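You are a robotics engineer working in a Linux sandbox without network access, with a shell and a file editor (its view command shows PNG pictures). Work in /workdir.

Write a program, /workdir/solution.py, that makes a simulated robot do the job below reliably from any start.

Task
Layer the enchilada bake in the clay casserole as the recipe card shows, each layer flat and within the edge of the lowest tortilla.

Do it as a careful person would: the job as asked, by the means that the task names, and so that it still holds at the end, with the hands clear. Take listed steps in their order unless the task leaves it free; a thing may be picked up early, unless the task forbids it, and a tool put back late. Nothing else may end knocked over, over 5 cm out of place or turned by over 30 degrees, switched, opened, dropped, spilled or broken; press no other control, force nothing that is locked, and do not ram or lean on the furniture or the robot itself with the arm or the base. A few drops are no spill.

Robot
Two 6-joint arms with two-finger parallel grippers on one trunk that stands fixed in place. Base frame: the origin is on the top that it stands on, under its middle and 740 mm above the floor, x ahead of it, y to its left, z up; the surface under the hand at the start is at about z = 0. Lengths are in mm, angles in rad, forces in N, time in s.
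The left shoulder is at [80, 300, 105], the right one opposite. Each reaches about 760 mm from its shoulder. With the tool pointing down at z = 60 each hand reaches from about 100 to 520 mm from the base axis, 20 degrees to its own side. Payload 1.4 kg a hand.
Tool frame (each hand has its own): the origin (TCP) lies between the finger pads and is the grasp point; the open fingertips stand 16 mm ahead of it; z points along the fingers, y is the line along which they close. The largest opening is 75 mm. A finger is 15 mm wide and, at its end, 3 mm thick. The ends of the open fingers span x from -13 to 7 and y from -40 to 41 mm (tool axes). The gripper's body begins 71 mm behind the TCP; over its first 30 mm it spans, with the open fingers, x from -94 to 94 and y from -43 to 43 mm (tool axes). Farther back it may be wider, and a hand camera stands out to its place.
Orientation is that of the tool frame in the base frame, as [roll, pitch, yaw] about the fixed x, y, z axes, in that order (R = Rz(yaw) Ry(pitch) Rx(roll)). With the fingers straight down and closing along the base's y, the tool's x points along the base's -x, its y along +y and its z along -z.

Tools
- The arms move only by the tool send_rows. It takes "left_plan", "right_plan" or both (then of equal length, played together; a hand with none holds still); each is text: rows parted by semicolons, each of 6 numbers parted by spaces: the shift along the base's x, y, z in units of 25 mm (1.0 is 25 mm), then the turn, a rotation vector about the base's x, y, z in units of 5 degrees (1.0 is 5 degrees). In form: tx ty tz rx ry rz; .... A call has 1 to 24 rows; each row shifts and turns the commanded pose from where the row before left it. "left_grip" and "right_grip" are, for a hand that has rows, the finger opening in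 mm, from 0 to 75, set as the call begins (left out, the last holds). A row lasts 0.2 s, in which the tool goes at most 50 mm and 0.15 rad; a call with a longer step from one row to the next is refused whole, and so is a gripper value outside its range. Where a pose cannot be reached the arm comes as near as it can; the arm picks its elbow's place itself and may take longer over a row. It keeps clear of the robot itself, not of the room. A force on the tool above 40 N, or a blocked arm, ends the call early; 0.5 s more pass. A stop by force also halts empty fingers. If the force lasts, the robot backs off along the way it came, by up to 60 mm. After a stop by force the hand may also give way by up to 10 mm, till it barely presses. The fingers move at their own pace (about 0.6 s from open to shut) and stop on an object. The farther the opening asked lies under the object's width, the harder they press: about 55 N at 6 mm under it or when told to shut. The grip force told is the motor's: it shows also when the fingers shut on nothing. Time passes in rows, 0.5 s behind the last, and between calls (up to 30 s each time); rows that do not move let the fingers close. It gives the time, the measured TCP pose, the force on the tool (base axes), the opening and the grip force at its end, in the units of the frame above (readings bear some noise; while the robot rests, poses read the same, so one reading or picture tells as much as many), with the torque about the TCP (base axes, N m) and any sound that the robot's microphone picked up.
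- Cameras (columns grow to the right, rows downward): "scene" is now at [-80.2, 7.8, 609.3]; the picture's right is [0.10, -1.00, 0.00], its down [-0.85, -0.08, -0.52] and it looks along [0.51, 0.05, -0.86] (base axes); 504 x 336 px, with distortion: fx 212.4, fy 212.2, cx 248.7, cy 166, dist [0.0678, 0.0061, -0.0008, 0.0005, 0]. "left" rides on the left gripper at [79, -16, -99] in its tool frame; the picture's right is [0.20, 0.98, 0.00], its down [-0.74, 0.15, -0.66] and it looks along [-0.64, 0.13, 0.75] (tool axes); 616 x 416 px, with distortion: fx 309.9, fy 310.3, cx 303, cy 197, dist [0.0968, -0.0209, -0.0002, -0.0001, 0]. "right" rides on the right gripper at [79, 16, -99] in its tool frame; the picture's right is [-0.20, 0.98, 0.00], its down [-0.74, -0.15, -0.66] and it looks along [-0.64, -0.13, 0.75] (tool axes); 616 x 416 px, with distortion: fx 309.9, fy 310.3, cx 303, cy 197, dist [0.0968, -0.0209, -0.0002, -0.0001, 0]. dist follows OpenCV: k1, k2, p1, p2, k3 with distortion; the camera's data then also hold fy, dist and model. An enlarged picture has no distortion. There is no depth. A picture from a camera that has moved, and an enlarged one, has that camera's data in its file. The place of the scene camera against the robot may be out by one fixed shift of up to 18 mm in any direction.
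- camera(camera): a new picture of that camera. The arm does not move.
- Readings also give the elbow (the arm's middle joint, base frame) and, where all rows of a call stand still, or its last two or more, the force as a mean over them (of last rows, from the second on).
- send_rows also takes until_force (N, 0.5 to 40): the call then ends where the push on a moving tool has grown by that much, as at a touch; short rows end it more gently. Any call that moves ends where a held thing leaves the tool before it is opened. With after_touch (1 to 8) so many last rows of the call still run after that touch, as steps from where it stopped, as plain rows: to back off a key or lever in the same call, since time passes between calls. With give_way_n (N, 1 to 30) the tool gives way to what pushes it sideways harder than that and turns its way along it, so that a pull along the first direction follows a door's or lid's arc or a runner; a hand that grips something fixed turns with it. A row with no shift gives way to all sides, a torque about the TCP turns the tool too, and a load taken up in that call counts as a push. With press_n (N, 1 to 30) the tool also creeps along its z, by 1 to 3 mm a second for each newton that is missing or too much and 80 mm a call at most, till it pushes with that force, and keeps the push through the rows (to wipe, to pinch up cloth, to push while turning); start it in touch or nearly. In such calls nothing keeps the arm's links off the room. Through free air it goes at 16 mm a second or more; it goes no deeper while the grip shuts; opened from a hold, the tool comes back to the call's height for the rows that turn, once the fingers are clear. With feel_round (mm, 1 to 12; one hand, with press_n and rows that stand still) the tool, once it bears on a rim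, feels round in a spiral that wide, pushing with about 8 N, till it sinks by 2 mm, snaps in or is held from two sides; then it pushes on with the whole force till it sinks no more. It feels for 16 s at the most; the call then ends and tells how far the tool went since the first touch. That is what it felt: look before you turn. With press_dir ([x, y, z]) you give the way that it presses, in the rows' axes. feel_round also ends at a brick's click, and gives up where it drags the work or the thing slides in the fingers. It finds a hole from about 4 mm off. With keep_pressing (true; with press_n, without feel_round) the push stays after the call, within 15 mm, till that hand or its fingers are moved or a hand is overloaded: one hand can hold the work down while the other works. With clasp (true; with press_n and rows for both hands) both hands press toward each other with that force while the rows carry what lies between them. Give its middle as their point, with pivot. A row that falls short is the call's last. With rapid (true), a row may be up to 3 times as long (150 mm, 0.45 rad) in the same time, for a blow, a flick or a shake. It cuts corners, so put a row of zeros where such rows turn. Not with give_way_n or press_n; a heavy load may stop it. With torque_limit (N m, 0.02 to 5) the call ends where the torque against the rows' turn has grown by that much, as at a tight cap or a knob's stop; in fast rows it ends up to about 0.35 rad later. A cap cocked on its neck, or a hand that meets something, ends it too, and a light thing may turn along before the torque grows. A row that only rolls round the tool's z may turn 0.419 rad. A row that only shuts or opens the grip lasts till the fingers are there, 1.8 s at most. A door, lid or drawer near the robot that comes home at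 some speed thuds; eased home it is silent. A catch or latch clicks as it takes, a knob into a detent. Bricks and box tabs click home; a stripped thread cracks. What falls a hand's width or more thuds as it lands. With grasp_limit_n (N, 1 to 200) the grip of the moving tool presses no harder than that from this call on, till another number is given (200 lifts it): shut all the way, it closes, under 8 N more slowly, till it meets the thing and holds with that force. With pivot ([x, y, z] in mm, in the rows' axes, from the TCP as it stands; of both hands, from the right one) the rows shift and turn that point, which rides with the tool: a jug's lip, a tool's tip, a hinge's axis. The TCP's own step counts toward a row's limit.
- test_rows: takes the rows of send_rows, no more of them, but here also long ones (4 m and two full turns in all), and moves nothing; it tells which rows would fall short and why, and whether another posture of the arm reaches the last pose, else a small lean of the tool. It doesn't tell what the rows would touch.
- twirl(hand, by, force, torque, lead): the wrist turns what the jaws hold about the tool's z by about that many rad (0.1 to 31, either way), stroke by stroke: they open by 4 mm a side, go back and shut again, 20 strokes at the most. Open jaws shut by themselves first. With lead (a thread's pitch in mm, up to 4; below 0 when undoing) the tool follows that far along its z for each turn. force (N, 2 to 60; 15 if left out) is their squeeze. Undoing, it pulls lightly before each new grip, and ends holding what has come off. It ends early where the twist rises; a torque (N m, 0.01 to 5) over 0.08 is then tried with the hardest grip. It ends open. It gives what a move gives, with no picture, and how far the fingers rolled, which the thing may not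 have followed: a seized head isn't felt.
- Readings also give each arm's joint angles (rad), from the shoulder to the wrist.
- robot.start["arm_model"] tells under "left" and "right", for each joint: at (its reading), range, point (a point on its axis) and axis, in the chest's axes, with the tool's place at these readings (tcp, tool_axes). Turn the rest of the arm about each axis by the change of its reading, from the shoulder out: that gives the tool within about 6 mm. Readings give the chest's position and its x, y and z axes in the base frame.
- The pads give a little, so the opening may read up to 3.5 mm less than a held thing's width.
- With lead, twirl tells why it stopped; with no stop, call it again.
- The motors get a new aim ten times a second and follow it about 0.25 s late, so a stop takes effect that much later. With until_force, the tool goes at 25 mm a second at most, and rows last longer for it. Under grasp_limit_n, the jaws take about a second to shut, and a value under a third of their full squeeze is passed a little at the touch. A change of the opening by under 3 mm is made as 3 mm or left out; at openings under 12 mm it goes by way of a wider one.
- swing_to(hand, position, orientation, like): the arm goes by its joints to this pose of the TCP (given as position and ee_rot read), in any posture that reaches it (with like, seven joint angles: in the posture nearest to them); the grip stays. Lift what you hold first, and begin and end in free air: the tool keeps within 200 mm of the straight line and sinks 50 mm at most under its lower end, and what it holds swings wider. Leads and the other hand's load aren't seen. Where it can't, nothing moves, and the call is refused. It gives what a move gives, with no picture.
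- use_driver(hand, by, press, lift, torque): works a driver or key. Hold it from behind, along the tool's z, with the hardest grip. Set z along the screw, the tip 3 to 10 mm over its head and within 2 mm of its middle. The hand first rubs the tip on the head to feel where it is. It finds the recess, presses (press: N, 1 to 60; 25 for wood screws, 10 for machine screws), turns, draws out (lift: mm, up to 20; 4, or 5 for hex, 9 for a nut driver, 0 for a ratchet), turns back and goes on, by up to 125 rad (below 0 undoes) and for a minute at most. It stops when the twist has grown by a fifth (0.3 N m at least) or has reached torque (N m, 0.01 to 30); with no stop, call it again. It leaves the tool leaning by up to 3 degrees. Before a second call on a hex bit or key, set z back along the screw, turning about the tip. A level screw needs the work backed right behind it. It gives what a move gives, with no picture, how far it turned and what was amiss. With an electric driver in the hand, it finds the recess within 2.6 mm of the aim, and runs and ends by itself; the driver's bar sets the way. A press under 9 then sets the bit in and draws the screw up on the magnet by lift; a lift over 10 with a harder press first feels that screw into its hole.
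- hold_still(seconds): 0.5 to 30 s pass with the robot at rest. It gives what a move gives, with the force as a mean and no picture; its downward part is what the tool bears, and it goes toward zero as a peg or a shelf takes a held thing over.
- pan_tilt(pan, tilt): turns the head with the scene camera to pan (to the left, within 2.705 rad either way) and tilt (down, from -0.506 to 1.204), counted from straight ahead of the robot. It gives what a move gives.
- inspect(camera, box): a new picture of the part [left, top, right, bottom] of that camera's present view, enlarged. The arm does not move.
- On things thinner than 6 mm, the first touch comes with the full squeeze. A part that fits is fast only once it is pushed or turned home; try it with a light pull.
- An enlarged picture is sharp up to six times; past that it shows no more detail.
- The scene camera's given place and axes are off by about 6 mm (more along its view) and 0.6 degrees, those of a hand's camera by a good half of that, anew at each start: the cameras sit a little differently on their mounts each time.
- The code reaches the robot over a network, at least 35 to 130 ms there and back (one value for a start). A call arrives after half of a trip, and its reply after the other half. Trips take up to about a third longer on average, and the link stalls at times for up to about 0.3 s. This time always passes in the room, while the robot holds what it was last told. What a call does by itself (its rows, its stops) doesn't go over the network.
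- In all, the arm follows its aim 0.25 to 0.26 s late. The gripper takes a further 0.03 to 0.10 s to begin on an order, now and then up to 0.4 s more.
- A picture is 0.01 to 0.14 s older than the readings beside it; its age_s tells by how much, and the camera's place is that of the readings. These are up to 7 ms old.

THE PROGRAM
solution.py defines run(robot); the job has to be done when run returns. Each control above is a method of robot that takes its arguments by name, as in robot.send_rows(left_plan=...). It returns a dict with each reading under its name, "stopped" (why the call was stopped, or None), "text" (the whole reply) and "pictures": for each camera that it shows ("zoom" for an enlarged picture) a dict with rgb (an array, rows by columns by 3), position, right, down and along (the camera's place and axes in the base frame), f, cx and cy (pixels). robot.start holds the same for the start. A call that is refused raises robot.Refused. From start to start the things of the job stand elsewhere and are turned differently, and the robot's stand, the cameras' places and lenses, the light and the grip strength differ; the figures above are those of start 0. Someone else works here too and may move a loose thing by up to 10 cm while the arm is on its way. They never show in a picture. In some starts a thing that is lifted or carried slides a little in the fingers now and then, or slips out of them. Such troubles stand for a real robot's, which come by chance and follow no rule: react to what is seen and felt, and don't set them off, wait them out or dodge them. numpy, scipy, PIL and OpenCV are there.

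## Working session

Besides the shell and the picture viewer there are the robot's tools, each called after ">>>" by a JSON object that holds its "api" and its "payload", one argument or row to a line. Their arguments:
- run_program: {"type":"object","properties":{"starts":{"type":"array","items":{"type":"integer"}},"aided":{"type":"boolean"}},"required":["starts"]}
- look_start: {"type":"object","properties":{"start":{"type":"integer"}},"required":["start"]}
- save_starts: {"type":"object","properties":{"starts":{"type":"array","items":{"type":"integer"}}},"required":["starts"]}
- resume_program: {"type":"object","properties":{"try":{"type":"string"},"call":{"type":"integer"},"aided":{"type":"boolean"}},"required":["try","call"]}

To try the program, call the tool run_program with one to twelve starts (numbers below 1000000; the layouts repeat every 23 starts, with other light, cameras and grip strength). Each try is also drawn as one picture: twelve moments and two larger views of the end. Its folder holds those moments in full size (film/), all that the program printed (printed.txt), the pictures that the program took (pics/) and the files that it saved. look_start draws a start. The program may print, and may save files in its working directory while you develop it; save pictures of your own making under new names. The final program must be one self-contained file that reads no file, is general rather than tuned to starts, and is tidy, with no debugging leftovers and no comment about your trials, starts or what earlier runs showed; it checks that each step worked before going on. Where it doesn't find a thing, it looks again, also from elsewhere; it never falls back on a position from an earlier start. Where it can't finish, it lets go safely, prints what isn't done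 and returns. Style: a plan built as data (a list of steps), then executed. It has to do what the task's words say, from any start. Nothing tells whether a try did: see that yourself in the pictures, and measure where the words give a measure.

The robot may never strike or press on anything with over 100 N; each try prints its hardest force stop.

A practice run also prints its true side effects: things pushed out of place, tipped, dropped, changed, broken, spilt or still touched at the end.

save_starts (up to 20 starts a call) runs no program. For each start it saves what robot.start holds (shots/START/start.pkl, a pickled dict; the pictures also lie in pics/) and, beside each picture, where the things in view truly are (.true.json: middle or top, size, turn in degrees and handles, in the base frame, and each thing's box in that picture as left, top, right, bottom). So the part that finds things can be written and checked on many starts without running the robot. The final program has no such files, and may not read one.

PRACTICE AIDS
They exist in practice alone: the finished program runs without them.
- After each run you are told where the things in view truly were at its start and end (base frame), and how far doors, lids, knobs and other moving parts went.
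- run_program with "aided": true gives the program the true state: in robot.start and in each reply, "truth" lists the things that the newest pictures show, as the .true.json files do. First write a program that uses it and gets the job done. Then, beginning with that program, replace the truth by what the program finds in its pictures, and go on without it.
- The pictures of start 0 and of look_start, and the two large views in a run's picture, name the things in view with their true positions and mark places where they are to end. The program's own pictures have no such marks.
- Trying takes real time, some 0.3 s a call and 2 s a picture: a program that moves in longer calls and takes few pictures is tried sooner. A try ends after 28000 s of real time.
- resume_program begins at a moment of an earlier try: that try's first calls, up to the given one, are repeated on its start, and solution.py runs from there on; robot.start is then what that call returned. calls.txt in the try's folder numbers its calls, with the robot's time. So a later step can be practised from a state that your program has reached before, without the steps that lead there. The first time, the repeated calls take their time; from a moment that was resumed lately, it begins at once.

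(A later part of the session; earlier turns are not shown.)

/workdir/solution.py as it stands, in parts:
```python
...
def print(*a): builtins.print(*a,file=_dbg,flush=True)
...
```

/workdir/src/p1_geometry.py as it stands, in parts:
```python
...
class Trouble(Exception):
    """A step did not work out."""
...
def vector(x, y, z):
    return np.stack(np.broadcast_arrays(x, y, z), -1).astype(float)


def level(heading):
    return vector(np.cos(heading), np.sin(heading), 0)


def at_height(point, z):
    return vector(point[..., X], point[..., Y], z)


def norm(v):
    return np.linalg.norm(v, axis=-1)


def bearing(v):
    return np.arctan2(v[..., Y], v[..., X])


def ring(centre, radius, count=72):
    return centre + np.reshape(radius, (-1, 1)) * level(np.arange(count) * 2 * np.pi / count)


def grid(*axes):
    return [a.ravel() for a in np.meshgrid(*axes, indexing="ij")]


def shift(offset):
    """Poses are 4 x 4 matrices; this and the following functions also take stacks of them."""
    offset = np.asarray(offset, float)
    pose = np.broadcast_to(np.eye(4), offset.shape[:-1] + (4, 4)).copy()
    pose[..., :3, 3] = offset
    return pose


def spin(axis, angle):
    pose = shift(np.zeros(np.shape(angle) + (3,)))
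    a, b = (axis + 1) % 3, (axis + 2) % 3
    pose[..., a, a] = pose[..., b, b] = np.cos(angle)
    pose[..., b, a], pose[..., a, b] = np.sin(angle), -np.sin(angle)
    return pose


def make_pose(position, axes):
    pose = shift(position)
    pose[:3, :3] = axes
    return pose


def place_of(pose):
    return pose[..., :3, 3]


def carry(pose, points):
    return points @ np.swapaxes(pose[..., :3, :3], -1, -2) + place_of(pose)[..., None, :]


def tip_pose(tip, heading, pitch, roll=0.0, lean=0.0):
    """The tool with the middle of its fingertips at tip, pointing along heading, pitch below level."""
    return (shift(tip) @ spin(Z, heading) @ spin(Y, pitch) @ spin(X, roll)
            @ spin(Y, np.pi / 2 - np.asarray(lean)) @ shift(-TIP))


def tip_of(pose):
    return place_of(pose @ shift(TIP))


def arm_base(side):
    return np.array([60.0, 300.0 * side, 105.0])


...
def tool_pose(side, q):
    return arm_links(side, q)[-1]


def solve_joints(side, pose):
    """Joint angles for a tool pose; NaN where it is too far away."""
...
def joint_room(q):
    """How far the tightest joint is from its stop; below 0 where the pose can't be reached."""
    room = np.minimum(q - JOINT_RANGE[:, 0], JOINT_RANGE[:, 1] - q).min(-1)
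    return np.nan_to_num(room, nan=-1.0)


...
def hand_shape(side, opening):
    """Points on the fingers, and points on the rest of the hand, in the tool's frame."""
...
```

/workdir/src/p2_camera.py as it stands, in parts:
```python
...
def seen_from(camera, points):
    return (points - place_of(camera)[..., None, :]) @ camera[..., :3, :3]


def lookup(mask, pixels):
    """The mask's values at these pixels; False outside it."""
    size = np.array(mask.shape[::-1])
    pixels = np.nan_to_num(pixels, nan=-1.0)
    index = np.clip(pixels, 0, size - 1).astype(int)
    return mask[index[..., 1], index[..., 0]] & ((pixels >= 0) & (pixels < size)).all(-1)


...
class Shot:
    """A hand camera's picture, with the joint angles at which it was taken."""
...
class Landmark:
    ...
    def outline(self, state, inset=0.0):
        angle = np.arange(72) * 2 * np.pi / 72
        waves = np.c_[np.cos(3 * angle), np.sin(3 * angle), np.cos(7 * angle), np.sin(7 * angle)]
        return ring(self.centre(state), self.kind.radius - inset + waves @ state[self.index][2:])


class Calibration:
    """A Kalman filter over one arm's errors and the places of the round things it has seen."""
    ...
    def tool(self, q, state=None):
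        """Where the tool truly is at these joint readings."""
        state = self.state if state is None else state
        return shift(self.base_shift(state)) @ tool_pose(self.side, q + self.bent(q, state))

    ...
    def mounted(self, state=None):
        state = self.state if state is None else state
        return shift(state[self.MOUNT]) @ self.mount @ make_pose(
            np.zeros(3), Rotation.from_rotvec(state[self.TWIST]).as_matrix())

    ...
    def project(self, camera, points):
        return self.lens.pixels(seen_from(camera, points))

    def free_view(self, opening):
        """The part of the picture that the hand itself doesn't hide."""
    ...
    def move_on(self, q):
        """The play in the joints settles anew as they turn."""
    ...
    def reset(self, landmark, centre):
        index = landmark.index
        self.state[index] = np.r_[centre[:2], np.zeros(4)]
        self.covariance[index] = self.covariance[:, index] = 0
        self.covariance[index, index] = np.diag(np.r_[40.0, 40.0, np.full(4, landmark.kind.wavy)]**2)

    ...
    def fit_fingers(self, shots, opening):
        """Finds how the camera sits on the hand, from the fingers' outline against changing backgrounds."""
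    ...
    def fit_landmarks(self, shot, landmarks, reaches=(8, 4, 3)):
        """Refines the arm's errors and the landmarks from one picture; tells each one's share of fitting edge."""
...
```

```bash
cd /workdir/src && cat > p3_arm.py <<'E'


# -------------------------------------------------------------------------------------- motion

class Stopped(Trouble):
    """A move ended early."""


class Slipped(Trouble):
    """What the fingers held is gone."""


def eased(count):
    """Shares of a move, row by row, that begin and end gently."""
    t = np.arange(1, count + 1) / count
    return t - 0.6 * np.sin(2 * np.pi * t) / (2 * np.pi)


def pose_step(a, b):
    """The shift and the turn from one pose to the next, in the base's axes."""
    turn = Rotation.from_matrix(b[:3, :3] @ a[:3, :3].T).as_rotvec()
    return place_of(b) - place_of(a), turn


def between(a, b, shares):
    move, turn = pose_step(a, b)
    return np.array([make_pose(place_of(a) + share * move, Rotation.from_rotvec(share * turn).as_matrix() @ a[:3, :3])
                     for share in shares])


class Arm:
    """Moves one arm to true poses, making up for its errors and its joints' friction."""

    FRICTION = np.array([0.005, 0.012, 0.011, 0.008, 0.008, 0.007])
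    LEVER = np.array([350, 400, 350, 240, 170, 45])

    def __init__(self, robot, name):
        self.robot, self.name, self.side = robot, name, SIDES[name]
        self.base = arm_base(self.side)
        self.read(robot.start)
        self.aim = self.joints
        self.model = Calibration(self.side, self.joints, robot.start["pictures"][name])

    def read(self, reply):
        axes = Rotation.from_euler("xyz", reply[f"{self.name}_ee_rot"]).as_matrix()
        self.joints = solve_joints(self.side, make_pose(reply[f"{self.name}_position"], axes))
        self.opening = float(reply[f"{self.name}_gripper_width"])
        self.force = np.array(reply[f"{self.name}_wrist_force"])

    @property
    def pose(self):
        return self.model.tool(self.joints)

    @property
    def tip(self):
        return tip_of(self.pose)

    def send(self, aims, grip=None, **options):
        aims = np.clip(aims, JOINT_RANGE[:, 0] + 0.004, JOINT_RANGE[:, 1] - 0.004)
        poses = tool_pose(self.side, np.r_[[self.aim], aims])
        rows = []
        for a, b in zip(poses, poses[1:]):
            move, turn = pose_step(a, b)
            parts = int(max(norm(move) / 48, norm(turn) / 0.145)) + 1
            rows += [" ".join(f"{v:.4f}" for v in np.r_[move / 25, np.degrees(turn) / 5] / parts)] * parts
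        if grip is not None:
            options[f"{self.name}_grip"] = float(grip)
        for first in range(0, len(rows), 24):
            reply = self.robot.send_rows(**{f"{self.name}_plan": ";".join(rows[first:first + 24])}, **options)
            self.read(reply)
            if reply["stopped"]:
                self.aim = self.joints
                raise (Slipped if "left the tool" in reply["stopped"] else Stopped)(reply["stopped"])
        self.aim = aims[-1]

    def follow(self, path, **options):
        """Goes through these joint angles, a row each, aiming past them by the friction."""
        if np.isnan(path).any():
            raise Trouble(f"the {self.name} arm does not reach there")
        load = np.clip((self.aim - self.joints) / self.FRICTION, -1, 1)
        aims = []
        for q, step in zip(path, np.diff(np.r_[[self.joints], path], axis=0)):
            load = np.clip(load + step / 0.0015, -1, 1)
            aims.append(q + load * self.FRICTION)
        self.send(np.array(aims), **options)

    def glide(self, *poses, pace=15.0, **options):
        """Goes in straight lines through the poses, at about pace mm a row."""
        corners = [self.pose, *poses]
        lengths = [max(norm(move), 200 * norm(turn), 1e-6) for move, turn in map(pose_step, corners, corners[1:])]
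        ends = np.cumsum(lengths)
        way = []
        for gone in eased(int(ends[-1] // pace) + 1) * ends[-1]:
            leg = min(np.searchsorted(ends, gone), len(poses) - 1)
            way.extend(between(corners[leg], corners[leg + 1], [1 - (ends[leg] - gone) / lengths[leg]]))
        self.follow(self.model.joints(np.array(way)), **options)

    def joint_path(self, start, end, pace):
        change = end - start
        fine = tool_pose(self.side, np.linspace(start, end, 20))
        length = norm(np.diff(place_of(fine), axis=0)).sum()
        turn = sum(norm(pose_step(a, b)[1]) for a, b in zip(fine, fine[1:]))
        count = int(max(length / pace, max(turn, abs(change).max()) * 280 / pace)) + 1
        return start + eased(count)[:, None] * change

    def swing(self, stations, pace=28.0, **options):
        """Goes by its joints through the stations, in free air."""
        stations = [self.joints, *stations]
        self.follow(np.concatenate([self.joint_path(a, b, pace) for a, b in zip(stations, stations[1:])]), **options)
        self.aim = self.joints + np.clip(self.aim - self.joints, -2.2 * self.FRICTION, 2.2 * self.FRICTION)

    def settle(self, pose, within=1.2, tries=3):
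        """Nudges the joints that friction has left short of the pose."""
        goal = self.model.joints(pose)
        for _ in range(tries):
            if norm(self.tip - tip_of(pose)) < within:
                return
            short = goal - self.joints
            way = np.sign(short)
            push = np.clip((self.aim - self.joints) * way, 0.85 * self.FRICTION, 2.2 * self.FRICTION)
            self.send([np.where(abs(short) * self.LEVER > 0.4 * within, goal + way * push, self.aim)])

    def grip(self, opening, force=200):
        self.send([self.aim] * 2, grip=opening, grasp_limit_n=force)

    def look(self):
        self.send([self.aim])
        picture = self.robot.camera(camera=self.name)["pictures"][self.name]
        self.model.move_on(self.joints)
        return Shot(picture["rgb"], self.joints, self.model.free_view(self.opening))
E
cat > p4_vision.py <<'E'


# -------------------------------------------------------------------------------------- seeing

@dataclass
class TopView:
    """A shot redrawn on a level plane: for each cell its place and its colour, NaN where unseen."""
    places: np.ndarray
    colour: np.ndarray
    step: float
    eye: np.ndarray

    @classmethod
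    def of(cls, model, shot, centre, half, step, flattest=0.3):
        cells = np.arange(-half, half + step / 2, step)
        places = centre + vector(cells[:, None], cells[None, :], 0)
        camera = model.camera(shot.joints)
        pixels = model.project(camera, places).astype(np.float32)
        rays = place_of(camera) - places
        colour = cv2.remap(shot.colour, np.clip(pixels, -9, 9999), None, cv2.INTER_LINEAR)
        colour[~lookup(shot.free, pixels) | (rays[..., Z] < flattest * norm(rays))] = np.nan
        return cls(places, colour, step, place_of(camera))

    def channel(self, weights):
        return self.colour @ np.float32(weights)

    def around(self, image, radius, count=32):
        """For each cell the image's values on a circle about it."""
        offsets = np.round(ring(np.zeros(3), radius / self.step, count)[:, :2]).astype(int)
        pad = abs(offsets).max()
        padded = np.pad(image, pad, constant_values=np.nan)
        rows, columns = image.shape
        return np.array([padded[pad + i:pad + i + rows, pad + j:pad + j + columns] for i, j in offsets])

    def peaks(self, score, least, apart):
        """Places and scores of the local maxima, the best first."""
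        tops = (score > least) & (score == maximum_filter(score, int(apart / self.step) * 2 + 1))
        order = np.argsort(-score[tops])
        return list(zip(self.places[tops][order], score[tops][order]))


def share(votes, fewest):
    """The mean of the votes that were seen, with fewer than that share of them counting as less."""
    return np.nansum(votes, 0) / np.maximum(np.isfinite(votes).sum(0), fewest * len(votes))


def round_score(view, kind, fewest):
    """How much it looks as if a round thing of this kind had its middle at each cell, up to 1."""
    if kind is DISH:
        red = view.channel(RED)
        wall = np.minimum(view.around(red, kind.radius - 8), view.around(red, kind.radius - 16))
        return share(np.tanh((wall - view.around(red, kind.radius + 8)) / 0.25), fewest)
    bright = view.channel(BRIGHT)
    inside = np.minimum(view.around(bright, kind.radius - 5), view.around(bright, kind.radius - 20))
    return share(np.tanh((inside - view.around(bright, kind.radius + 5)) / 0.25), fewest)


def find_rounds(model, shot, kind, centre, half, least=0.55, fewest=0.5, flattest=0.3):
    view = TopView.of(model, shot, at_height(centre, kind.height), half + kind.radius, 2.5, flattest)
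    score = round_score(view, kind, fewest)
    score[norm(view.places[..., :2] - centre[:2]) > half] = 0
    return view.peaks(cv2.GaussianBlur(score, (0, 0), 1), least, kind.radius)


SLAT_WIDTH, SLAT_HEIGHT = 14.0, 18.0
SLAT_PITCH = {TORTILLA: 43.7, CHEESE: 47.0}


def find_slats(model, shot, kind, centre):
    """The slats' heading under a sheet, the offset of a gap to the left of its middle, and the match."""
    view = TopView.of(model, shot, at_height(centre, SLAT_HEIGHT), kind.radius + 45, 2.0)
    bright = view.channel(BRIGHT)
    away = norm(view.places - centre)
    sheet = np.nanmedian(bright[away < kind.radius - 10])
    near = (away > kind.radius + 3) & (away < kind.radius + 45) & np.isfinite(bright)
    dark = 1 / (1 + np.exp((bright[near] - sheet + 0.55) / 0.08))
    dark -= dark.mean()
    top = view.places[near]
    foot = top + (top - view.eye) * SLAT_HEIGHT / (view.eye[Z] - SLAT_HEIGHT)
    pitch = SLAT_PITCH[kind]
    offsets = np.arange(-pitch / 2, pitch / 2, 0.5)
    best = (-1.0, 0.0, 0.0)
    for heading in np.radians(np.arange(-90, 90, 1.0)):
        a, b = ((points - centre) @ level(heading + np.pi / 2) for points in (top, foot))
        from_gap = abs(((a + b) / 2 - offsets[:, None] + pitch / 2) % pitch - pitch / 2)
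        slat = np.clip(from_gap + abs(a - b) / 2 - (pitch - SLAT_WIDTH) / 2 + 0.5, 0, 1)
        slat -= slat.mean(1, keepdims=True)
        match = slat @ dark / (norm(slat) * norm(dark) + 1e-6)
        best = max(best, (match.max(), heading, offsets[match.argmax()]))
    return best[1], best[2], best[0]
E
cat > p5_room.py <<'E'


# ------------------------------------------------------------------------------------ planning

CARD_WIDTH, CARD_HEIGHT, CARD_LEAN = 420.0, 265.0, np.radians(20)
LOW_THINGS = 21.0


@dataclass
class Room:
    """What the hands have to keep clear of, apart from the low things on the table."""
    dish: np.ndarray = None
    card: np.ndarray = None

    def clearance(self, points):
        room = np.full(points.shape[:-1], 999.0)
        if self.dish is not None:
            out = norm(points[..., :2] - self.dish[:2])
            room = np.maximum(abs(out - DISH.radius + 5) - 6, points[..., Z] - DISH.height)
        if self.card is not None:
            local = seen_from(self.card, points)
            before = local[..., Z] * np.sin(CARD_LEAN) - local[..., X] * np.cos(CARD_LEAN)
            beside = np.maximum(abs(local[..., Y]) - CARD_WIDTH / 2, local[..., Z] - CARD_HEIGHT)
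            room = np.minimum(room, np.maximum(before, beside))
        return room.min(-1)

    def hand_clearance(self, arm, poses, opening, fingers_low=False):
        """How far the hand keeps from everything at each pose; the fingers may be let down among the low things."""
        fingers, body = (carry(poses, points) for points in hand_shape(arm.side, opening))
        room = np.minimum(self.clearance(np.concatenate([fingers, body], -2)), body[..., Z].min(-1) - LOW_THINGS)
        return room if fingers_low else np.minimum(room, fingers[..., Z].min(-1) - LOW_THINGS)


def reachable(arm, poses, room=0.06):
    """Whether the arm reaches each pose with some room left in its joints."""
    return joint_room(arm.model.joints(poses)) > room


def raised(poses, height):
    return shift(UP * height) @ poses


def route(arm, room, goal, opening, floor=0.0):
    """Stations on a clear way to these joint angles, on which the fingertips stay above floor."""
    def lifted(q, height):
        pose = arm.model.tool(q)
        return arm.model.joints(raised(pose, height))

    middle = (arm.joints + goal) / 2
    drawn_in = arm.model.joints(tip_pose(at_height(arm.base + 260 * level(-arm.side * middle[0]), 200),
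                                         -arm.side * middle[0], np.radians(68)))
    drawn_in[5] = middle[5]
    ways = [[goal]] + [[lifted(middle, h), goal] for h in (40, 80)] + [[drawn_in, goal]]
    ways += [[lifted(arm.joints, h), lifted(goal, h), goal] for h in (30, 70)]
    best, best_room = None, -np.inf
    for way in ways:
        path = np.concatenate([np.linspace(a, b, 16) for a, b in zip([arm.joints] + way, way)])
        if joint_room(np.array(way)).min() < 0.01:
            continue
        poses = arm.model.tool(path)
        clear = np.minimum(room.hand_clearance(arm, poses, opening), tip_of(poses)[:, Z] - floor + 20)
        if clear.min() > min(20, clear[0] - 2, clear[-1] - 2):
            return way
        if clear.min() > best_room:
            best, best_room = way, clear.min()
    if best_room < 3:
        raise Trouble(f"the {arm.name} arm has no clear way")
    return best


def viewpoint(arm, room, points, distance, opening, avoid=None, away_from=None):
    """Joint angles from which the hand camera has a steep, open view of the points."""
    centre = points.mean(0)
    width, height = arm.model.lens.size
    turn, pitch, roll, column, far = grid(np.radians([-50, -25, 0, 25, 50]), np.radians(np.arange(45, 110, 9)),
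                                          np.radians(np.arange(-108, 109, 24)), [0.22, 0.36, 0.5, 0.64, 0.78], [1, 1.25])
    tools = tip_pose(np.zeros(3), bearing(centre - arm.base) + turn, pitch, roll)
    cameras = tools @ arm.model.mounted()
    spots = np.c_[column * width, (0.2 + 0.35 * abs(column - 0.5)) * height]
    rays = np.einsum("nij,nj->ni", cameras[:, :3, :3], arm.model.lens.rays(spots))
    poses = shift(centre - (far * distance)[:, None] * rays - place_of(cameras)) @ tools
    usable = reachable(arm, poses) & (room.hand_clearance(arm, poses, opening) > 30)
    if avoid is not None:
        usable &= avoid(poses)
    if not usable.any():
        raise Trouble(f"the {arm.name} camera can't get a view")
    poses, rays, far = poses[usable], rays[usable], far[usable]
    joints = arm.model.joints(poses)
    shown = lookup(arm.model.free_view(opening), arm.model.project(poses @ arm.model.mounted(), points)).mean(-1)
    score = 2 * shown - 2 * rays[:, Z] - 0.4 * far - 0.12 * norm(joints - arm.joints)
    if away_from is not None:
        score += np.minimum(norm(rays - away_from), 0.6)
    return joints[score.argmax()]
E
```

```text
(no output)
```

```bash
cd /workdir/src && df -h /workdir | tail -1 && cat > p6_skills.py <<'E'


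# ------------------------------------------------------------------------------------- handling

FINGER_LEAN = np.radians(19)
SHEET_OPENING, SHEET_DEPTH, SHEET_CLEARANCE = 26.0, 12.0, 3.0
BITE = {TORTILLA: 20.0, CHEESE: 20.0}


@dataclass
class EdgeGrasp:
    """The fingers at a sheet's edge, one over it and one under it in a gap of the rack."""
    tip: np.ndarray
    heading: float
    pitch: float
    roll: float

    @property
    def forward(self):
        return level(self.heading) * np.cos(self.pitch)[..., None] - UP * np.sin(self.pitch)[..., None]

    def pose(self, back=0.0):
        return tip_pose(self.tip - back * self.forward, self.heading, self.pitch, self.roll, FINGER_LEAN)


def edge_grasp(outline, centre, heading, pitch, roll):
    spokes = outline - centre
    radius = np.interp(heading + np.pi, bearing(spokes), norm(spokes), period=2 * np.pi)
    grasp = EdgeGrasp(centre - radius[..., None] * level(heading) - 0.5 * UP, heading, pitch, roll)
    upward = np.cross(grasp.forward, level(heading + np.pi / 2))
    grasp.tip = grasp.tip + SHEET_DEPTH * grasp.forward + (SHEET_OPENING / 2 - SHEET_CLEARANCE) * upward
    return grasp


def choose_edge(arm, room, kind, outline, centre, slats):
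    """The best heading, pitch and roll for taking a sheet by its edge, and what that costs."""
    along, offset = slats
    gap, end, pitch, roll = grid(offset + SLAT_PITCH[kind] * np.array([-1, 0, 1]), [1, -1],
                                 np.radians(np.arange(48, 80, 3)), [-np.pi / 2, np.pi / 2])
    skew = np.arcsin(np.clip(gap / (kind.radius - 5), -1, 1))
    heading = along - end * skew + (end < 0) * np.pi
    grasps = edge_grasp(outline, centre, heading, pitch, roll)
    spare = np.min([joint_room(arm.model.joints(pose))
                    for pose in (grasps.pose(), grasps.pose(30), raised(grasps.pose(), 25))], 0)
    cost = (np.degrees(abs(skew)) / 6 + np.degrees(abs(pitch - np.radians(57))) / 6 - 3 * np.minimum(spare, 0.3))
    cost[(spare < 0.04) | (abs(skew) > 0.8) | (room.hand_clearance(arm, grasps.pose(), SHEET_OPENING, True) < 8)] = np.inf
    best = cost.argmin()
    return cost[best], (heading[best], pitch[best], roll[best])


def peeling(arm, grasp, height):
    """Poses that lift a sheet off its rack, tipping the hand over no more than the wrist needs."""
    poses, pitch = [], grasp.pitch
    for part in np.linspace(0.12, 1, 7):
        tip = at_height(grasp.tip + 40 * part * level(grasp.heading), grasp.tip[Z] + part * (height - grasp.tip[Z]))
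        pitches = pitch + np.radians(np.arange(0, 70, 2))
        options = tip_pose(tip, grasp.heading, pitches, grasp.roll, FINGER_LEAN)
        usable = reachable(arm, options, 0.04)
        if not usable.any():
            break
        pitch = pitches[usable.argmax()]
        poses.append(options[usable.argmax()])
    return poses


def trailing(kind, target, heading, pitch, roll):
    """Poses that bring a hanging sheet over the dish, set its far edge down and draw it out flat."""
    free = 2 * kind.radius - BITE[kind]
    way = [(kind.radius - 25, max(free + 25, DISH.height + free + 18 - target[Z])),
           (kind.radius - 10, free - 2),
           (kind.radius - 10 - 0.42 * free, 0.62 * free),
           (BITE[kind] - kind.radius + 10, 20),
           (BITE[kind] - kind.radius + 2, 9)]
    return np.array([tip_pose(target + ahead * level(heading) + up * UP, heading, pitch, roll, FINGER_LEAN)
                     for ahead, up in way])


def choose_trailing(arm, room, kind, target, roll):
    turn, pitch = grid(np.radians(np.arange(-60, 61, 10)), np.radians([50, 54, 58, 62, 66]))
    heading = bearing(target - arm.base) + turn
    poses = trailing(kind, target, heading, pitch, roll)
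    spare = joint_room(arm.model.joints(poses)).min(0)
    clear = room.hand_clearance(arm, poses, 14, True).min(0)
    cost = abs(turn) + np.degrees(abs(pitch - np.radians(58))) / 6 - 3 * np.minimum(spare, 0.25) - np.minimum(clear, 15) / 10
    cost[(spare < 0.04) | (clear < 2)] = np.inf
    if not np.isfinite(cost.min()):
        raise Trouble(f"the {arm.name} arm can't lay a sheet in the casserole")
    return heading[cost.argmin()], pitch[cost.argmin()]
E
cat > ../dev/log.py <<'E'


import pickle, builtins, time
np.set_printoptions(precision=1, suppress=True, linewidth=170)
_dbg = open('dbg.txt', 'w')
def dbg(*a): builtins.print(*a, file=_dbg, flush=True)
class Spy:
    def __init__(s, robot):
        s.robot, s.start, s.Refused, s.calls, s.time = robot, robot.start, robot.Refused, [], 0
        s.truth = robot.start.get('truth'); s.tag = ''
    def __getattr__(s, name):
        def call(**kw):
            r = getattr(s.robot, name)(**kw)
            s.calls.append((name, kw, s.tag, {k: ({c: {a: b for a, b in p.items() if a != 'rgb'} for c, p in v.items()} if k == 'pictures' else v) for k, v in r.items()}))
            s.time = r.get('time', s.time)
            if r.get('pictures') and r.get('truth'): s.truth = r['truth']
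            if r['stopped'] or 'short' in r['text'] or 'reach' in r['text']: dbg('   !!', len(s.calls), r['stopped'], [l for l in r['text'].split('\n') if 'short' in l or 'reach' in l])
            return r
        return call
    def zoom(s, p, size=260):
        c = s.start['pictures']['scene']; v = np.array(p) - c['position']; d = v @ c['along']
        x, y = v @ c['right'] / d, v @ c['down'] / d; k = 1 + c['dist'][0] * (x * x + y * y)
        u, w = c['cx'] + c['f'] * x * k, c['cy'] + c['f'] * y * k; hw = c['f'] * size / d / 2
        H, W = c['rgb'].shape[:2]
        b = [int(max(0, u - hw)), int(max(0, w - hw * 2 / 3)), int(min(W - 1, u + hw)), int(min(H - 1, w + hw * 2 / 3))]
        if b[2] > b[0] + 10 and b[3] > b[1] + 10: s.inspect(camera='scene', box=b)
    def true(s, name, near):
        L = [t for t in s.truth or [] if name in t['name']]
        return min(L, key=lambda t: norm(np.array(t['centre']) - near)) if L else None
    def save(s):
        st = {k: ({c: {a: b for a, b in p.items() if a != 'rgb'} for c, p in v.items()} if k == 'pictures' else v) for k, v in s.start.items()}
        pickle.dump((st, s.calls), open('log.pkl', 'wb'))
E
cat > ../exp.py <<'E'


def go(arm, room, pose, opening, floor=0, pace=28, **kw):
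    arm.swing(route(arm, room, arm.model.joints(pose) if pose.ndim == 2 else pose, opening, floor), pace, **kw)
def refit(arm, shot, reaches=(10, 5, 3)):
    m = arm.model; cam = m.camera(shot.joints); before = arm.tip
    vis = [l for l in arm.marks if lookup(shot.free, m.project(cam, l.outline(m.state))).sum() > 15 and norm(l.centre(m.state) - place_of(cam)) < 480]
    if vis: m.fit_landmarks(shot, vis, reaches)
    dbg('   fit', arm.name, [(l.kind.name[:3], round(l.support, 2)) for l in vis], 'jump', arm.tip - before)
def park(arm, room):
    toward = bearing(room.dish - arm.base); az = toward + arm.side * np.radians(72)
    go(arm, room, tip_pose(at_height(arm.base + 200 * level(az), 150), az, np.radians(78)), arm.opening)
def body(robot):
    T = robot.start['truth']; KIND = {'tort': TORTILLA, 'chee': CHEESE, 'cass': DISH}
    arms = {h: Arm(robot, h) for h in SIDES}; room = Room(); things = list(T)
    shots = {}
    for h, arm in arms.items():
        az = bearing(arm.tip - arm.base); tip = at_height(arm.base + 225 * level(az), 195); shots[h] = []
        robot.tag = 'survey'
        for roll in (0, 55, 110, -55, -110):
            q = arm.model.joints(tip_pose(tip, az, np.radians(72))); q[5] = np.radians(roll)
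            arm.swing([q], 34); shots[h].append(arm.look())
            things += [t for t in robot.truth if not any(o['name'] == t['name'] and norm(np.array(o['centre']) - t['centre']) < 8 for o in things)]
    for h, arm in arms.items():
        m = arm.model; m.fit_fingers(shots[h], 75.); arm.marks = []
        for t in things:
            for n, k in KIND.items():
                if n in t['name'] and (k is DISH or (k is TORTILLA) == (h == 'left')):
                    l = m.add(k, np.array(t['centre'])); arm.marks.append(l); i = l.index.start; m.covariance[i, i] = m.covariance[i + 1, i + 1] = .5
        for k, sh in enumerate(shots[h] * 2):
            sh.free = m.free_view(75.); m.move_on(sh.joints); refit(arm, sh, (30, 16, 8, 4, 3) if k < 3 else (10, 5, 3))
        dbg(h, m.state[:19] * np.r_[[100] * 10, [1] * 6, [100] * 3])
    dish = room.dish = np.array([t for t in things if 'cass' in t['name']][0]['centre'])
    room.card = shift([543 - 90 * (dish[1] < -100), dish[1], 0])
    for arm in arms.values(): park(arm, room)
    height = 7.; laid = []
    for step in STEPS:
        robot.tag = step; dbg('==', step, 't', robot.time)
        if step in ('tort', 'chee'):
            kind = KIND[step]; arm = arms['left' if step == 'tort' else 'right']; m = arm.model
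            mark = min([l for l in arm.marks if l.kind is kind], key=lambda l: norm(l.centre(m.state) - dish))
            go(arm, room, viewpoint(arm, room, ring(mark.centre(m.state), kind.radius + 20, 24), 230, SHEET_OPENING), 75, grip=SHEET_OPENING)
            shot = arm.look(); t = robot.true(step, mark.centre(m.state))
            if norm((t['centre'] - mark.centre(m.state))[:2]) > 6: dbg('MOVED', t['centre']); m.reset(mark, np.array(t['centre']))
            refit(arm, shot); c = mark.centre(m.state)
            slats = find_slats(m, shot, kind, c); dbg('   slats', np.degrees(slats[0]), slats[1:], 'centre', c, t['centre'])
            cost, ang = choose_edge(arm, room, kind, mark.outline(m.state), c, slats[:2]); dbg('   edge', cost, np.degrees(ang))
            g = edge_grasp(mark.outline(m.state), c, *ang)
            go(arm, room, raised(g.pose(30), 25), SHEET_OPENING); arm.glide(g.pose(24)); refit(arm, arm.look())
            g = edge_grasp(mark.outline(m.state), mark.centre(m.state), *ang)
            arm.glide(g.pose(SHEET_DEPTH + 4), pace=6); arm.settle(g.pose(SHEET_DEPTH + 4)); dbg('   pre', arm.tip - tip_of(g.pose(SHEET_DEPTH + 4)))
            arm.glide(g.pose(), pace=5); dbg('   in', arm.tip - g.tip, arm.force); arm.settle(g.pose(), 2, 1); arm.look()
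            arm.grip(0); dbg('   shut', arm.opening, arm.tip - g.tip, arm.force)
            arm.look(); t = robot.true(step, c); dbg('   sheet moved', t and t['centre'] - c)
            arm.marks.remove(mark)
            arm.glide(*peeling(arm, g, 2 * kind.radius + 20), pace=12); dbg('   up', arm.opening, arm.tip)
            if arm.opening < .5:
                dbg('MISSED'); park(arm, room); continue
            target = at_height(laid[0] if laid else dish, height)
            hd, pitch = choose_trailing(arm, room, kind, target, g.roll); P = trailing(kind, target, hd, pitch, g.roll)
            dbg('   lay', np.degrees([hd, pitch, g.roll]))
            def where(tag):
                t = robot.true(step, arm.tip); F = spin(Z, hd)
                if t: dbg('   ', tag, 'tip', seen_from(F, (arm.tip - target)[None])[0], 'centre', seen_from(F, np.array([t['centre']]) - target)[0], 'corners', seen_from(F, np.array(t['own_corners']) - target).round().tolist(), t['lies_open'])
            go(arm, room, P[0], 0, floor=2 * kind.radius + 10, pace=18); robot.zoom(dish + [0, 0, 90], 380); where('over')
            arm.glide(*P[1:3], pace=8); robot.zoom(dish + [0, 0, 50], 340); where('mid')
            arm.glide(*P[3:], pace=7); arm.settle(P[-1], 1.5, 2); robot.zoom(dish + [0, 0, 30], 300); where('low')
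            arm.grip(12); back = EdgeGrasp(tip_of(P[-1]), hd, pitch, g.roll)
            arm.glide(back.pose(22), raised(back.pose(30), 70), pace=10)
            go(arm, room, viewpoint(arm, room, ring(at_height(dish, 43), 100, 24), 280, 12), 12); refit(arm, arm.look())
            t = min([t for t in robot.truth if step in t['name'] and not any(norm(np.array(t['centre']) - l) < 1.5 for l in laid)], key=lambda t: norm(np.array(t['centre']) - target - [0, 0, 10]))
            F = spin(Z, hd); dbg('   RESULT', step, seen_from(F, np.array([t['centre']]) - target)[0], 'z', t['centre'][2], t['top_z'], [c[2] for c in t['own_corners']], t['lies_open'])
            laid.append(np.array(t['centre'])); height += 2; park(arm, room)
        else:
            todo = [t for t in things if step in t['name']]; used = None
            for k, t in enumerate(todo[:3]):
                c = np.array(t['centre']); spot = at_height(laid[0] if laid else dish, height) + 33 * level(k * 2 * np.pi / 3)
                arm = min(arms.values(), key=lambda a: norm((c - a.base)[:2]) + 120 * (a.name == 'left')); m = arm.model
                if used and used is not arm: park(used, room)
                used = arm
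                w = {'mush': 56, 'onio': 56, 'jala': 46}[step]
                go(arm, room, viewpoint(arm, room, ring(c, 35, 12), 190, w), 75, grip=w); refit(arm, arm.look())
                t = robot.true(step, c); c = np.array(t['centre'])
                hd, pitch = grid(np.radians(np.arange(0, 360, 7.5)), np.radians(np.arange(46, 100, 4)))
                tip = c - 2.5 * UP; P = tip_pose(tip, hd, pitch)
                spare = np.minimum(joint_room(m.joints(P)), joint_room(m.joints(raised(P, 45)))); clear = room.hand_clearance(arm, P, w, True)
                off = abs((hd - np.radians(t['yaw']) + np.pi / 2) % np.pi - np.pi / 2) * (step != 'jala')
                cost = np.minimum(off, np.pi / 2 - off + .3) * 2 + abs(pitch - 1.3) * 2 - 3 * np.minimum(spare, .25) - np.minimum(clear, 15) / 10
                cost[(spare < .03) | (clear < 0)] = np.inf; i = cost.argmin()
                dbg(' ', step, c, t['yaw'], t['tilt'], arm.name, 'hd', np.degrees([hd[i], pitch[i], off[i]]), 'spare %.2f clear %.0f' % (spare[i], clear[i]), cost[i])
                if not np.isfinite(cost[i]): continue
                P, p0 = P[i], pitch[i]
                go(arm, room, raised(P, 40), w); arm.glide(raised(P, 16), pace=10); arm.settle(raised(P, 16), 2, 1); arm.glide(P, pace=6); arm.settle(P, 1.5, 2); dbg('   in', arm.tip - tip, arm.force); arm.look()
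                arm.grip(0, FORCE); dbg('   shut', arm.opening, robot.calls[-1][3][arm.name + '_gripper_force'], robot.time); held = arm.opening
                try:
                    arm.glide(raised(P, 45), pace=12); arm.look(); t = robot.true(step, arm.tip); dbg('   up', arm.opening, t and (t['centre'] - arm.tip, t['tilt'], t['yaw']))
                    hd, pitch = grid(np.radians(np.arange(0, 360, 10)), p0 + np.radians(np.arange(-16, 17, 4)))
                    Q = tip_pose(spot + 4.5 * UP, hd, pitch); q = m.joints(Q)
                    spare = np.minimum(joint_room(q), joint_room(m.joints(raised(Q, 60)))); clear = room.hand_clearance(arm, Q, held + 14, True)
                    cost = abs(pitch - p0) * 6 - 3 * np.minimum(spare, .25) - np.minimum(clear, 15) / 10 + .2 * np.nan_to_num(norm(q - arm.joints)); cost[(spare < .03) | (clear < 2)] = np.inf; i = cost.argmin()
                    dbg('   put', np.degrees([hd[i], pitch[i]]), 'spare %.2f clear %.0f' % (spare[i], clear[i]), cost[i]); Q = Q[i]
                    go(arm, room, raised(Q, 60), held, floor=50, pace=24); arm.glide(Q, pace=10); arm.settle(Q, 1.5, 2); dbg('   down', arm.tip - tip_of(Q), arm.force, arm.opening)
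                    arm.grip(min(75, held + 14)); arm.glide(raised(Q, 60), pace=12); refit(arm, arm.look())
                    t = robot.true(step, spot); dbg('   RESULT', t and (t['centre'] - spot, t['tilt']))
                except Slipped as e: dbg('SLIP', e); arm.look()
            go(arm, room, viewpoint(arm, room, ring(at_height(dish, 43), 100, 24), 280, 12), 75, grip=12); refit(arm, arm.look())
            height += 10; park(arm, room)
STEPS = ['tort', 'chee', 'mush', 'tort', 'chee', 'onio', 'tort', 'chee', 'jala']; FORCE = 5
def run(robot):
    robot = Spy(robot)
    try: body(robot)
    except Exception:
        import traceback; dbg(traceback.format_exc())
    robot.save()
E
cd /workdir && cat > mk.sh <<'E'
#!/bin/bash
cat src/p*.py dev/log.py ${1:-exp.py} > solution.py
E
chmod +x mk.sh && ./mk.sh && cat > dev/fake.py <<'E'
"""Kinematic stand-in for the robot, for catching errors in planning code."""
import pickle,sys,json,glob,os,numpy as np
from scipy.spatial.transform import Rotation
class Fake:
    class Refused(Exception): pass
    def __init__(s,n):
        s.start=pickle.load(open(f'/workdir/shots/{n}/start.pkl','rb')); T=[]
        for f in glob.glob(f'/workdir/shots/{n}/pics/*.true.json'):
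            for t in json.load(open(f)):
                if not any(o['name']==t['name'] and o['centre']==t['centre'] for o in T): T.append(t)
        s.start['truth']=T; s.r={k:v for k,v in s.start.items() if k!='pictures'}; s.r['text']=''; s.r['stopped']=None
    def send_rows(s,**a):
        for h in ('left','right'):
            if h+'_plan' not in a: continue
            p=np.array(s.r[h+'_position'],float);R=Rotation.from_euler('xyz',s.r[h+'_ee_rot'])
            for row in a[h+'_plan'].split(';'):
                v=np.array(row.split(),float); p=p+v[:3]*25; R=Rotation.from_rotvec(v[3:]*5,degrees=True)*R; s.r['time']+=.2
            s.r[h+'_position']=p; s.r[h+'_ee_rot']=R.as_euler('xyz'); s.r['time']+=.6
            if h+'_grip' in a: s.r[h+'_gripper_width']=a[h+'_grip'] or (25 if a.get('grasp_limit_n',200)<50 else 2)
        return dict(s.r)
    def camera(s,camera): return dict(stopped=None,text='',pictures={camera:dict(s.start['pictures'][camera],rgb=np.full((416,616,3),128,np.uint8))},truth=s.start['truth'])
    def inspect(s,camera,box): return s.camera('left')
E
mkdir -p tmp/f && cd tmp/f && python3 -c "
import sys; sys.path.insert(0,'/workdir/dev'); from fake import Fake
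exec(open('/workdir/solution.py').read())
find_slats=lambda *a:(0.,3.,1.)
run(Fake(0))
"; grep -v '   fit' dbg.txt | cut -c1-200 | head -90
```

```text
/dev/vda        252G  2.0G   80G   3% /Traceback (most recent call last):
  File "<string>", line 5, in <module>
    run(Fake(0))
        ~~~~^^^
  File "/workdir/dev/fake.py", line 10, in __init__
    if not any(o['name']==t['name'] and o['centre']==t['centre'] for o in T): T.append(t)
           ~~~^^^^^^^^^^^^^^^^^^^^^^^^^^^^^^^^^^^^^^^^^^^^^^^^^^^^^^^^^^^^^^
  File "/workdir/dev/fake.py", line 10, in <genexpr>
    if not any(o['name']==t['name'] and o['centre']==t['centre'] for o in T): T.append(t)
               ~^^^^^^^^
TypeError: string indices must be integers, not 'str'
```

```bash
cd /workdir; ls; cat mk.sh; wc -l src/*.py dev/*.py exp.py; cat src/p1_geometry.py
```

```text
an1.py
an2.py
an3.py
an4.py
an5.py
an6.py
an7.py
an8.py
dbg.txt
dev
exp.py
kin.py
mk.sh
mont.py
pics
runs
shots
solution.py
src
start0
t1.py
t_cal.py
tmp
#!/bin/bash
cat src/p*.py dev/log.py ${1:-exp.py} > solution.py
  175 src/p1_geometry.py
  260 src/p2_camera.py
  130 src/p3_arm.py
   90 src/p4_vision.py
   93 src/p5_room.py
   88 src/p6_skills.py
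   20 dev/cam0.py
   22 dev/fake.py
  109 dev/lib0.py
   32 dev/log.py
  114 exp.py
 1133 total
"""Layers the enchilada bake in the clay casserole, in the order of the recipe card.

The joint readings are a few degrees off, so each arm calibrates itself against the round
things that its hand camera sees, and looks again before every grasp and every placing.
Lengths are in mm and angles in rad, unless a name or a comment says degrees.
"""
from dataclasses import dataclass, field
from functools import cached_property

import cv2
import numpy as np
from scipy.ndimage import map_coordinates, maximum_filter
from scipy.spatial.transform import Rotation


class Trouble(Exception):
    """A step did not work out."""


# ------------------------------------------------------------------------------------ geometry

X, Y, Z = range(3)
UP = np.array([0.0, 0.0, 1.0])
SIDES = {"left": 1.0, "right": -1.0}
JOINT_RANGE = np.array([[-2.583, 3.019], [-1.536, 2.059], [0.035, 3.054],
                        [-1.536, 1.536], [0.035, 3.107], [-2.059, 2.059]])
WRIST_TO_TCP = np.array([44.0, 0.0, 166.3])
TIP = np.array([0.0, 0.0, 16.0])


def vector(x, y, z):
    return np.stack(np.broadcast_arrays(x, y, z), -1).astype(float)


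def level(heading):
    return vector(np.cos(heading), np.sin(heading), 0)


def at_height(point, z):
    return vector(point[..., X], point[..., Y], z)


def norm(v):
    return np.linalg.norm(v, axis=-1)


def bearing(v):
    return np.arctan2(v[..., Y], v[..., X])


def ring(centre, radius, count=72):
    return centre + np.reshape(radius, (-1, 1)) * level(np.arange(count) * 2 * np.pi / count)


def grid(*axes):
    return [a.ravel() for a in np.meshgrid(*axes, indexing="ij")]


def shift(offset):
    """Poses are 4 x 4 matrices; this and the following functions also take stacks of them."""
    offset = np.asarray(offset, float)
    pose = np.broadcast_to(np.eye(4), offset.shape[:-1] + (4, 4)).copy()
    pose[..., :3, 3] = offset
    return pose


def spin(axis, angle):
    pose = shift(np.zeros(np.shape(angle) + (3,)))
    a, b = (axis + 1) % 3, (axis + 2) % 3
    pose[..., a, a] = pose[..., b, b] = np.cos(angle)
    pose[..., b, a], pose[..., a, b] = np.sin(angle), -np.sin(angle)
    return pose


def make_pose(position, axes):
    pose = shift(position)
    pose[:3, :3] = axes
    return pose


def place_of(pose):
    return pose[..., :3, 3]


def carry(pose, points):
    return points @ np.swapaxes(pose[..., :3, :3], -1, -2) + place_of(pose)[..., None, :]


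def tip_pose(tip, heading, pitch, roll=0.0, lean=0.0):
    """The tool with the middle of its fingertips at tip, pointing along heading, pitch below level."""
    return (shift(tip) @ spin(Z, heading) @ spin(Y, pitch) @ spin(X, roll)
            @ spin(Y, np.pi / 2 - np.asarray(lean)) @ shift(-TIP))


def tip_of(pose):
    return place_of(pose @ shift(TIP))


def arm_base(side):
    return np.array([60.0, 300.0 * side, 105.0])


def arm_links(side, q):
    """Poses of the shoulder, the elbow, the two wrist joints and the tool."""
    shoulder = shift(arm_base(side)) @ spin(Z, -side * q[..., 0]) @ shift([20, 0, 0]) @ spin(Y, q[..., 1])
    elbow = shoulder @ shift([0, 0, 264]) @ spin(Y, q[..., 2] - np.pi / 2)
    wrist = elbow @ shift([245, 0, 60]) @ spin(Y, q[..., 3])
    hand = wrist @ shift([74, 0, 0]) @ spin(Z, side * (q[..., 4] - np.pi / 2))
    tool = hand @ spin(X, -side * q[..., 5]) @ spin(Y, np.pi / 2) @ shift(WRIST_TO_TCP)
    return shoulder, elbow, wrist, hand, tool


def tool_pose(side, q):
    return arm_links(side, q)[-1]


def solve_joints(side, pose):
    """Joint angles for a tool pose; NaN where it is too far away."""
    upper, fore = 264.0, np.hypot(245, 60)
    hand = place_of(pose @ shift(-WRIST_TO_TCP)) - arm_base(side)
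    yaw = bearing(hand)
    local = spin(Z, -yaw) @ pose
    sway = np.arcsin(np.clip(local[..., Y, Z], -1, 1))
    dip = np.arctan2(-local[..., Z, Z], local[..., X, Z])
    out = norm(hand[..., :2]) - 20 - 74 * np.cos(dip)
    high = hand[..., Z] + 74 * np.sin(dip)
    span = np.hypot(out, high)
    with np.errstate(invalid="ignore"):
        lift = np.arctan2(out, high) - np.arccos((upper**2 + span**2 - fore**2) / (2 * upper * span))
    slope = np.arctan2(upper * np.cos(lift) - high, out - upper * np.sin(lift)) + np.arctan2(60, 245)
    rest = spin(Z, -sway) @ spin(Y, -dip) @ local
    return np.stack([-side * yaw, lift, slope - lift + np.pi / 2, dip - slope, np.pi / 2 + side * sway,
                     -side * np.arctan2(rest[..., Z, Y], rest[..., Y, Y])], -1)


def joint_room(q):
    """How far the tightest joint is from its stop; below 0 where the pose can't be reached."""
    room = np.minimum(q - JOINT_RANGE[:, 0], JOINT_RANGE[:, 1] - q).min(-1)
    return np.nan_to_num(room, nan=-1.0)


def gravity_load(side, q):
    """The weight's moment (kg m) about the shoulder, the elbow and the two wrist joints."""
    links = arm_links(side, q)
    places = np.stack([place_of(link) for link in links], -2) / 1000
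    mass = np.array([0.0, 1.0, 0.55, 0.55, 0.25])
    axes = [link[..., :3, Y] for link in links[:3]] + [side * links[3][..., :3, Z]]
    levers = [mass[j:] @ (places[..., j:, :] - places[..., j, None, :]) for j in range(4)]
    return np.stack([(np.cross(lever, -UP) * axis).sum(-1) for lever, axis in zip(levers, axes)], -1)


FINGER_OUTLINE = np.array([[-45, 2.2, -27], [-18, 0, 1.4], [-5.2, -0.2, 15.3], [5.5, -0.4, 14.6],
                           [5.7, 2.4, 15.9], [5.6, 7.5, -11], [5.6, 23, -48]])


def on_finger(points, sign, opening):
    """Points given from a finger's inner face, in the tool's frame."""
    return (points + [0, opening / 2, 0]) * [1, sign, 1]


def subdivide(corners, step):
    pieces = [np.linspace(a, b, int(norm(b - a) // step) + 3)[1:-1] for a, b in zip(corners, corners[1:])]
    return np.concatenate(pieces)


def hand_shape(side, opening):
    """Points on the fingers, and points on the rest of the hand, in the tool's frame."""
    finger = np.r_[FINGER_OUTLINE, subdivide(FINGER_OUTLINE, 14), [[-18, 5, 1], [-45, 12, -27]]]
    fingers = np.concatenate([on_finger(finger, sign, opening) for sign in (-1, 1)])
    knuckle = max(45, opening / 2 + 24)
    body = vector(*grid([-98, -62, -26, 10], [-knuckle, 0, knuckle], [-55, -100]))
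    wrist = np.concatenate([ring(np.array([-44, 0, z]), 32, 6) for z in (-135, -170)])
    camera = vector(*grid([69, 101], np.array([-16, 16]) - 16 * side, [-94, -126]))
    stalk = vector([30, 50], -16 * side, -92)
    return fingers, np.r_[body, wrist, camera, stalk]
```

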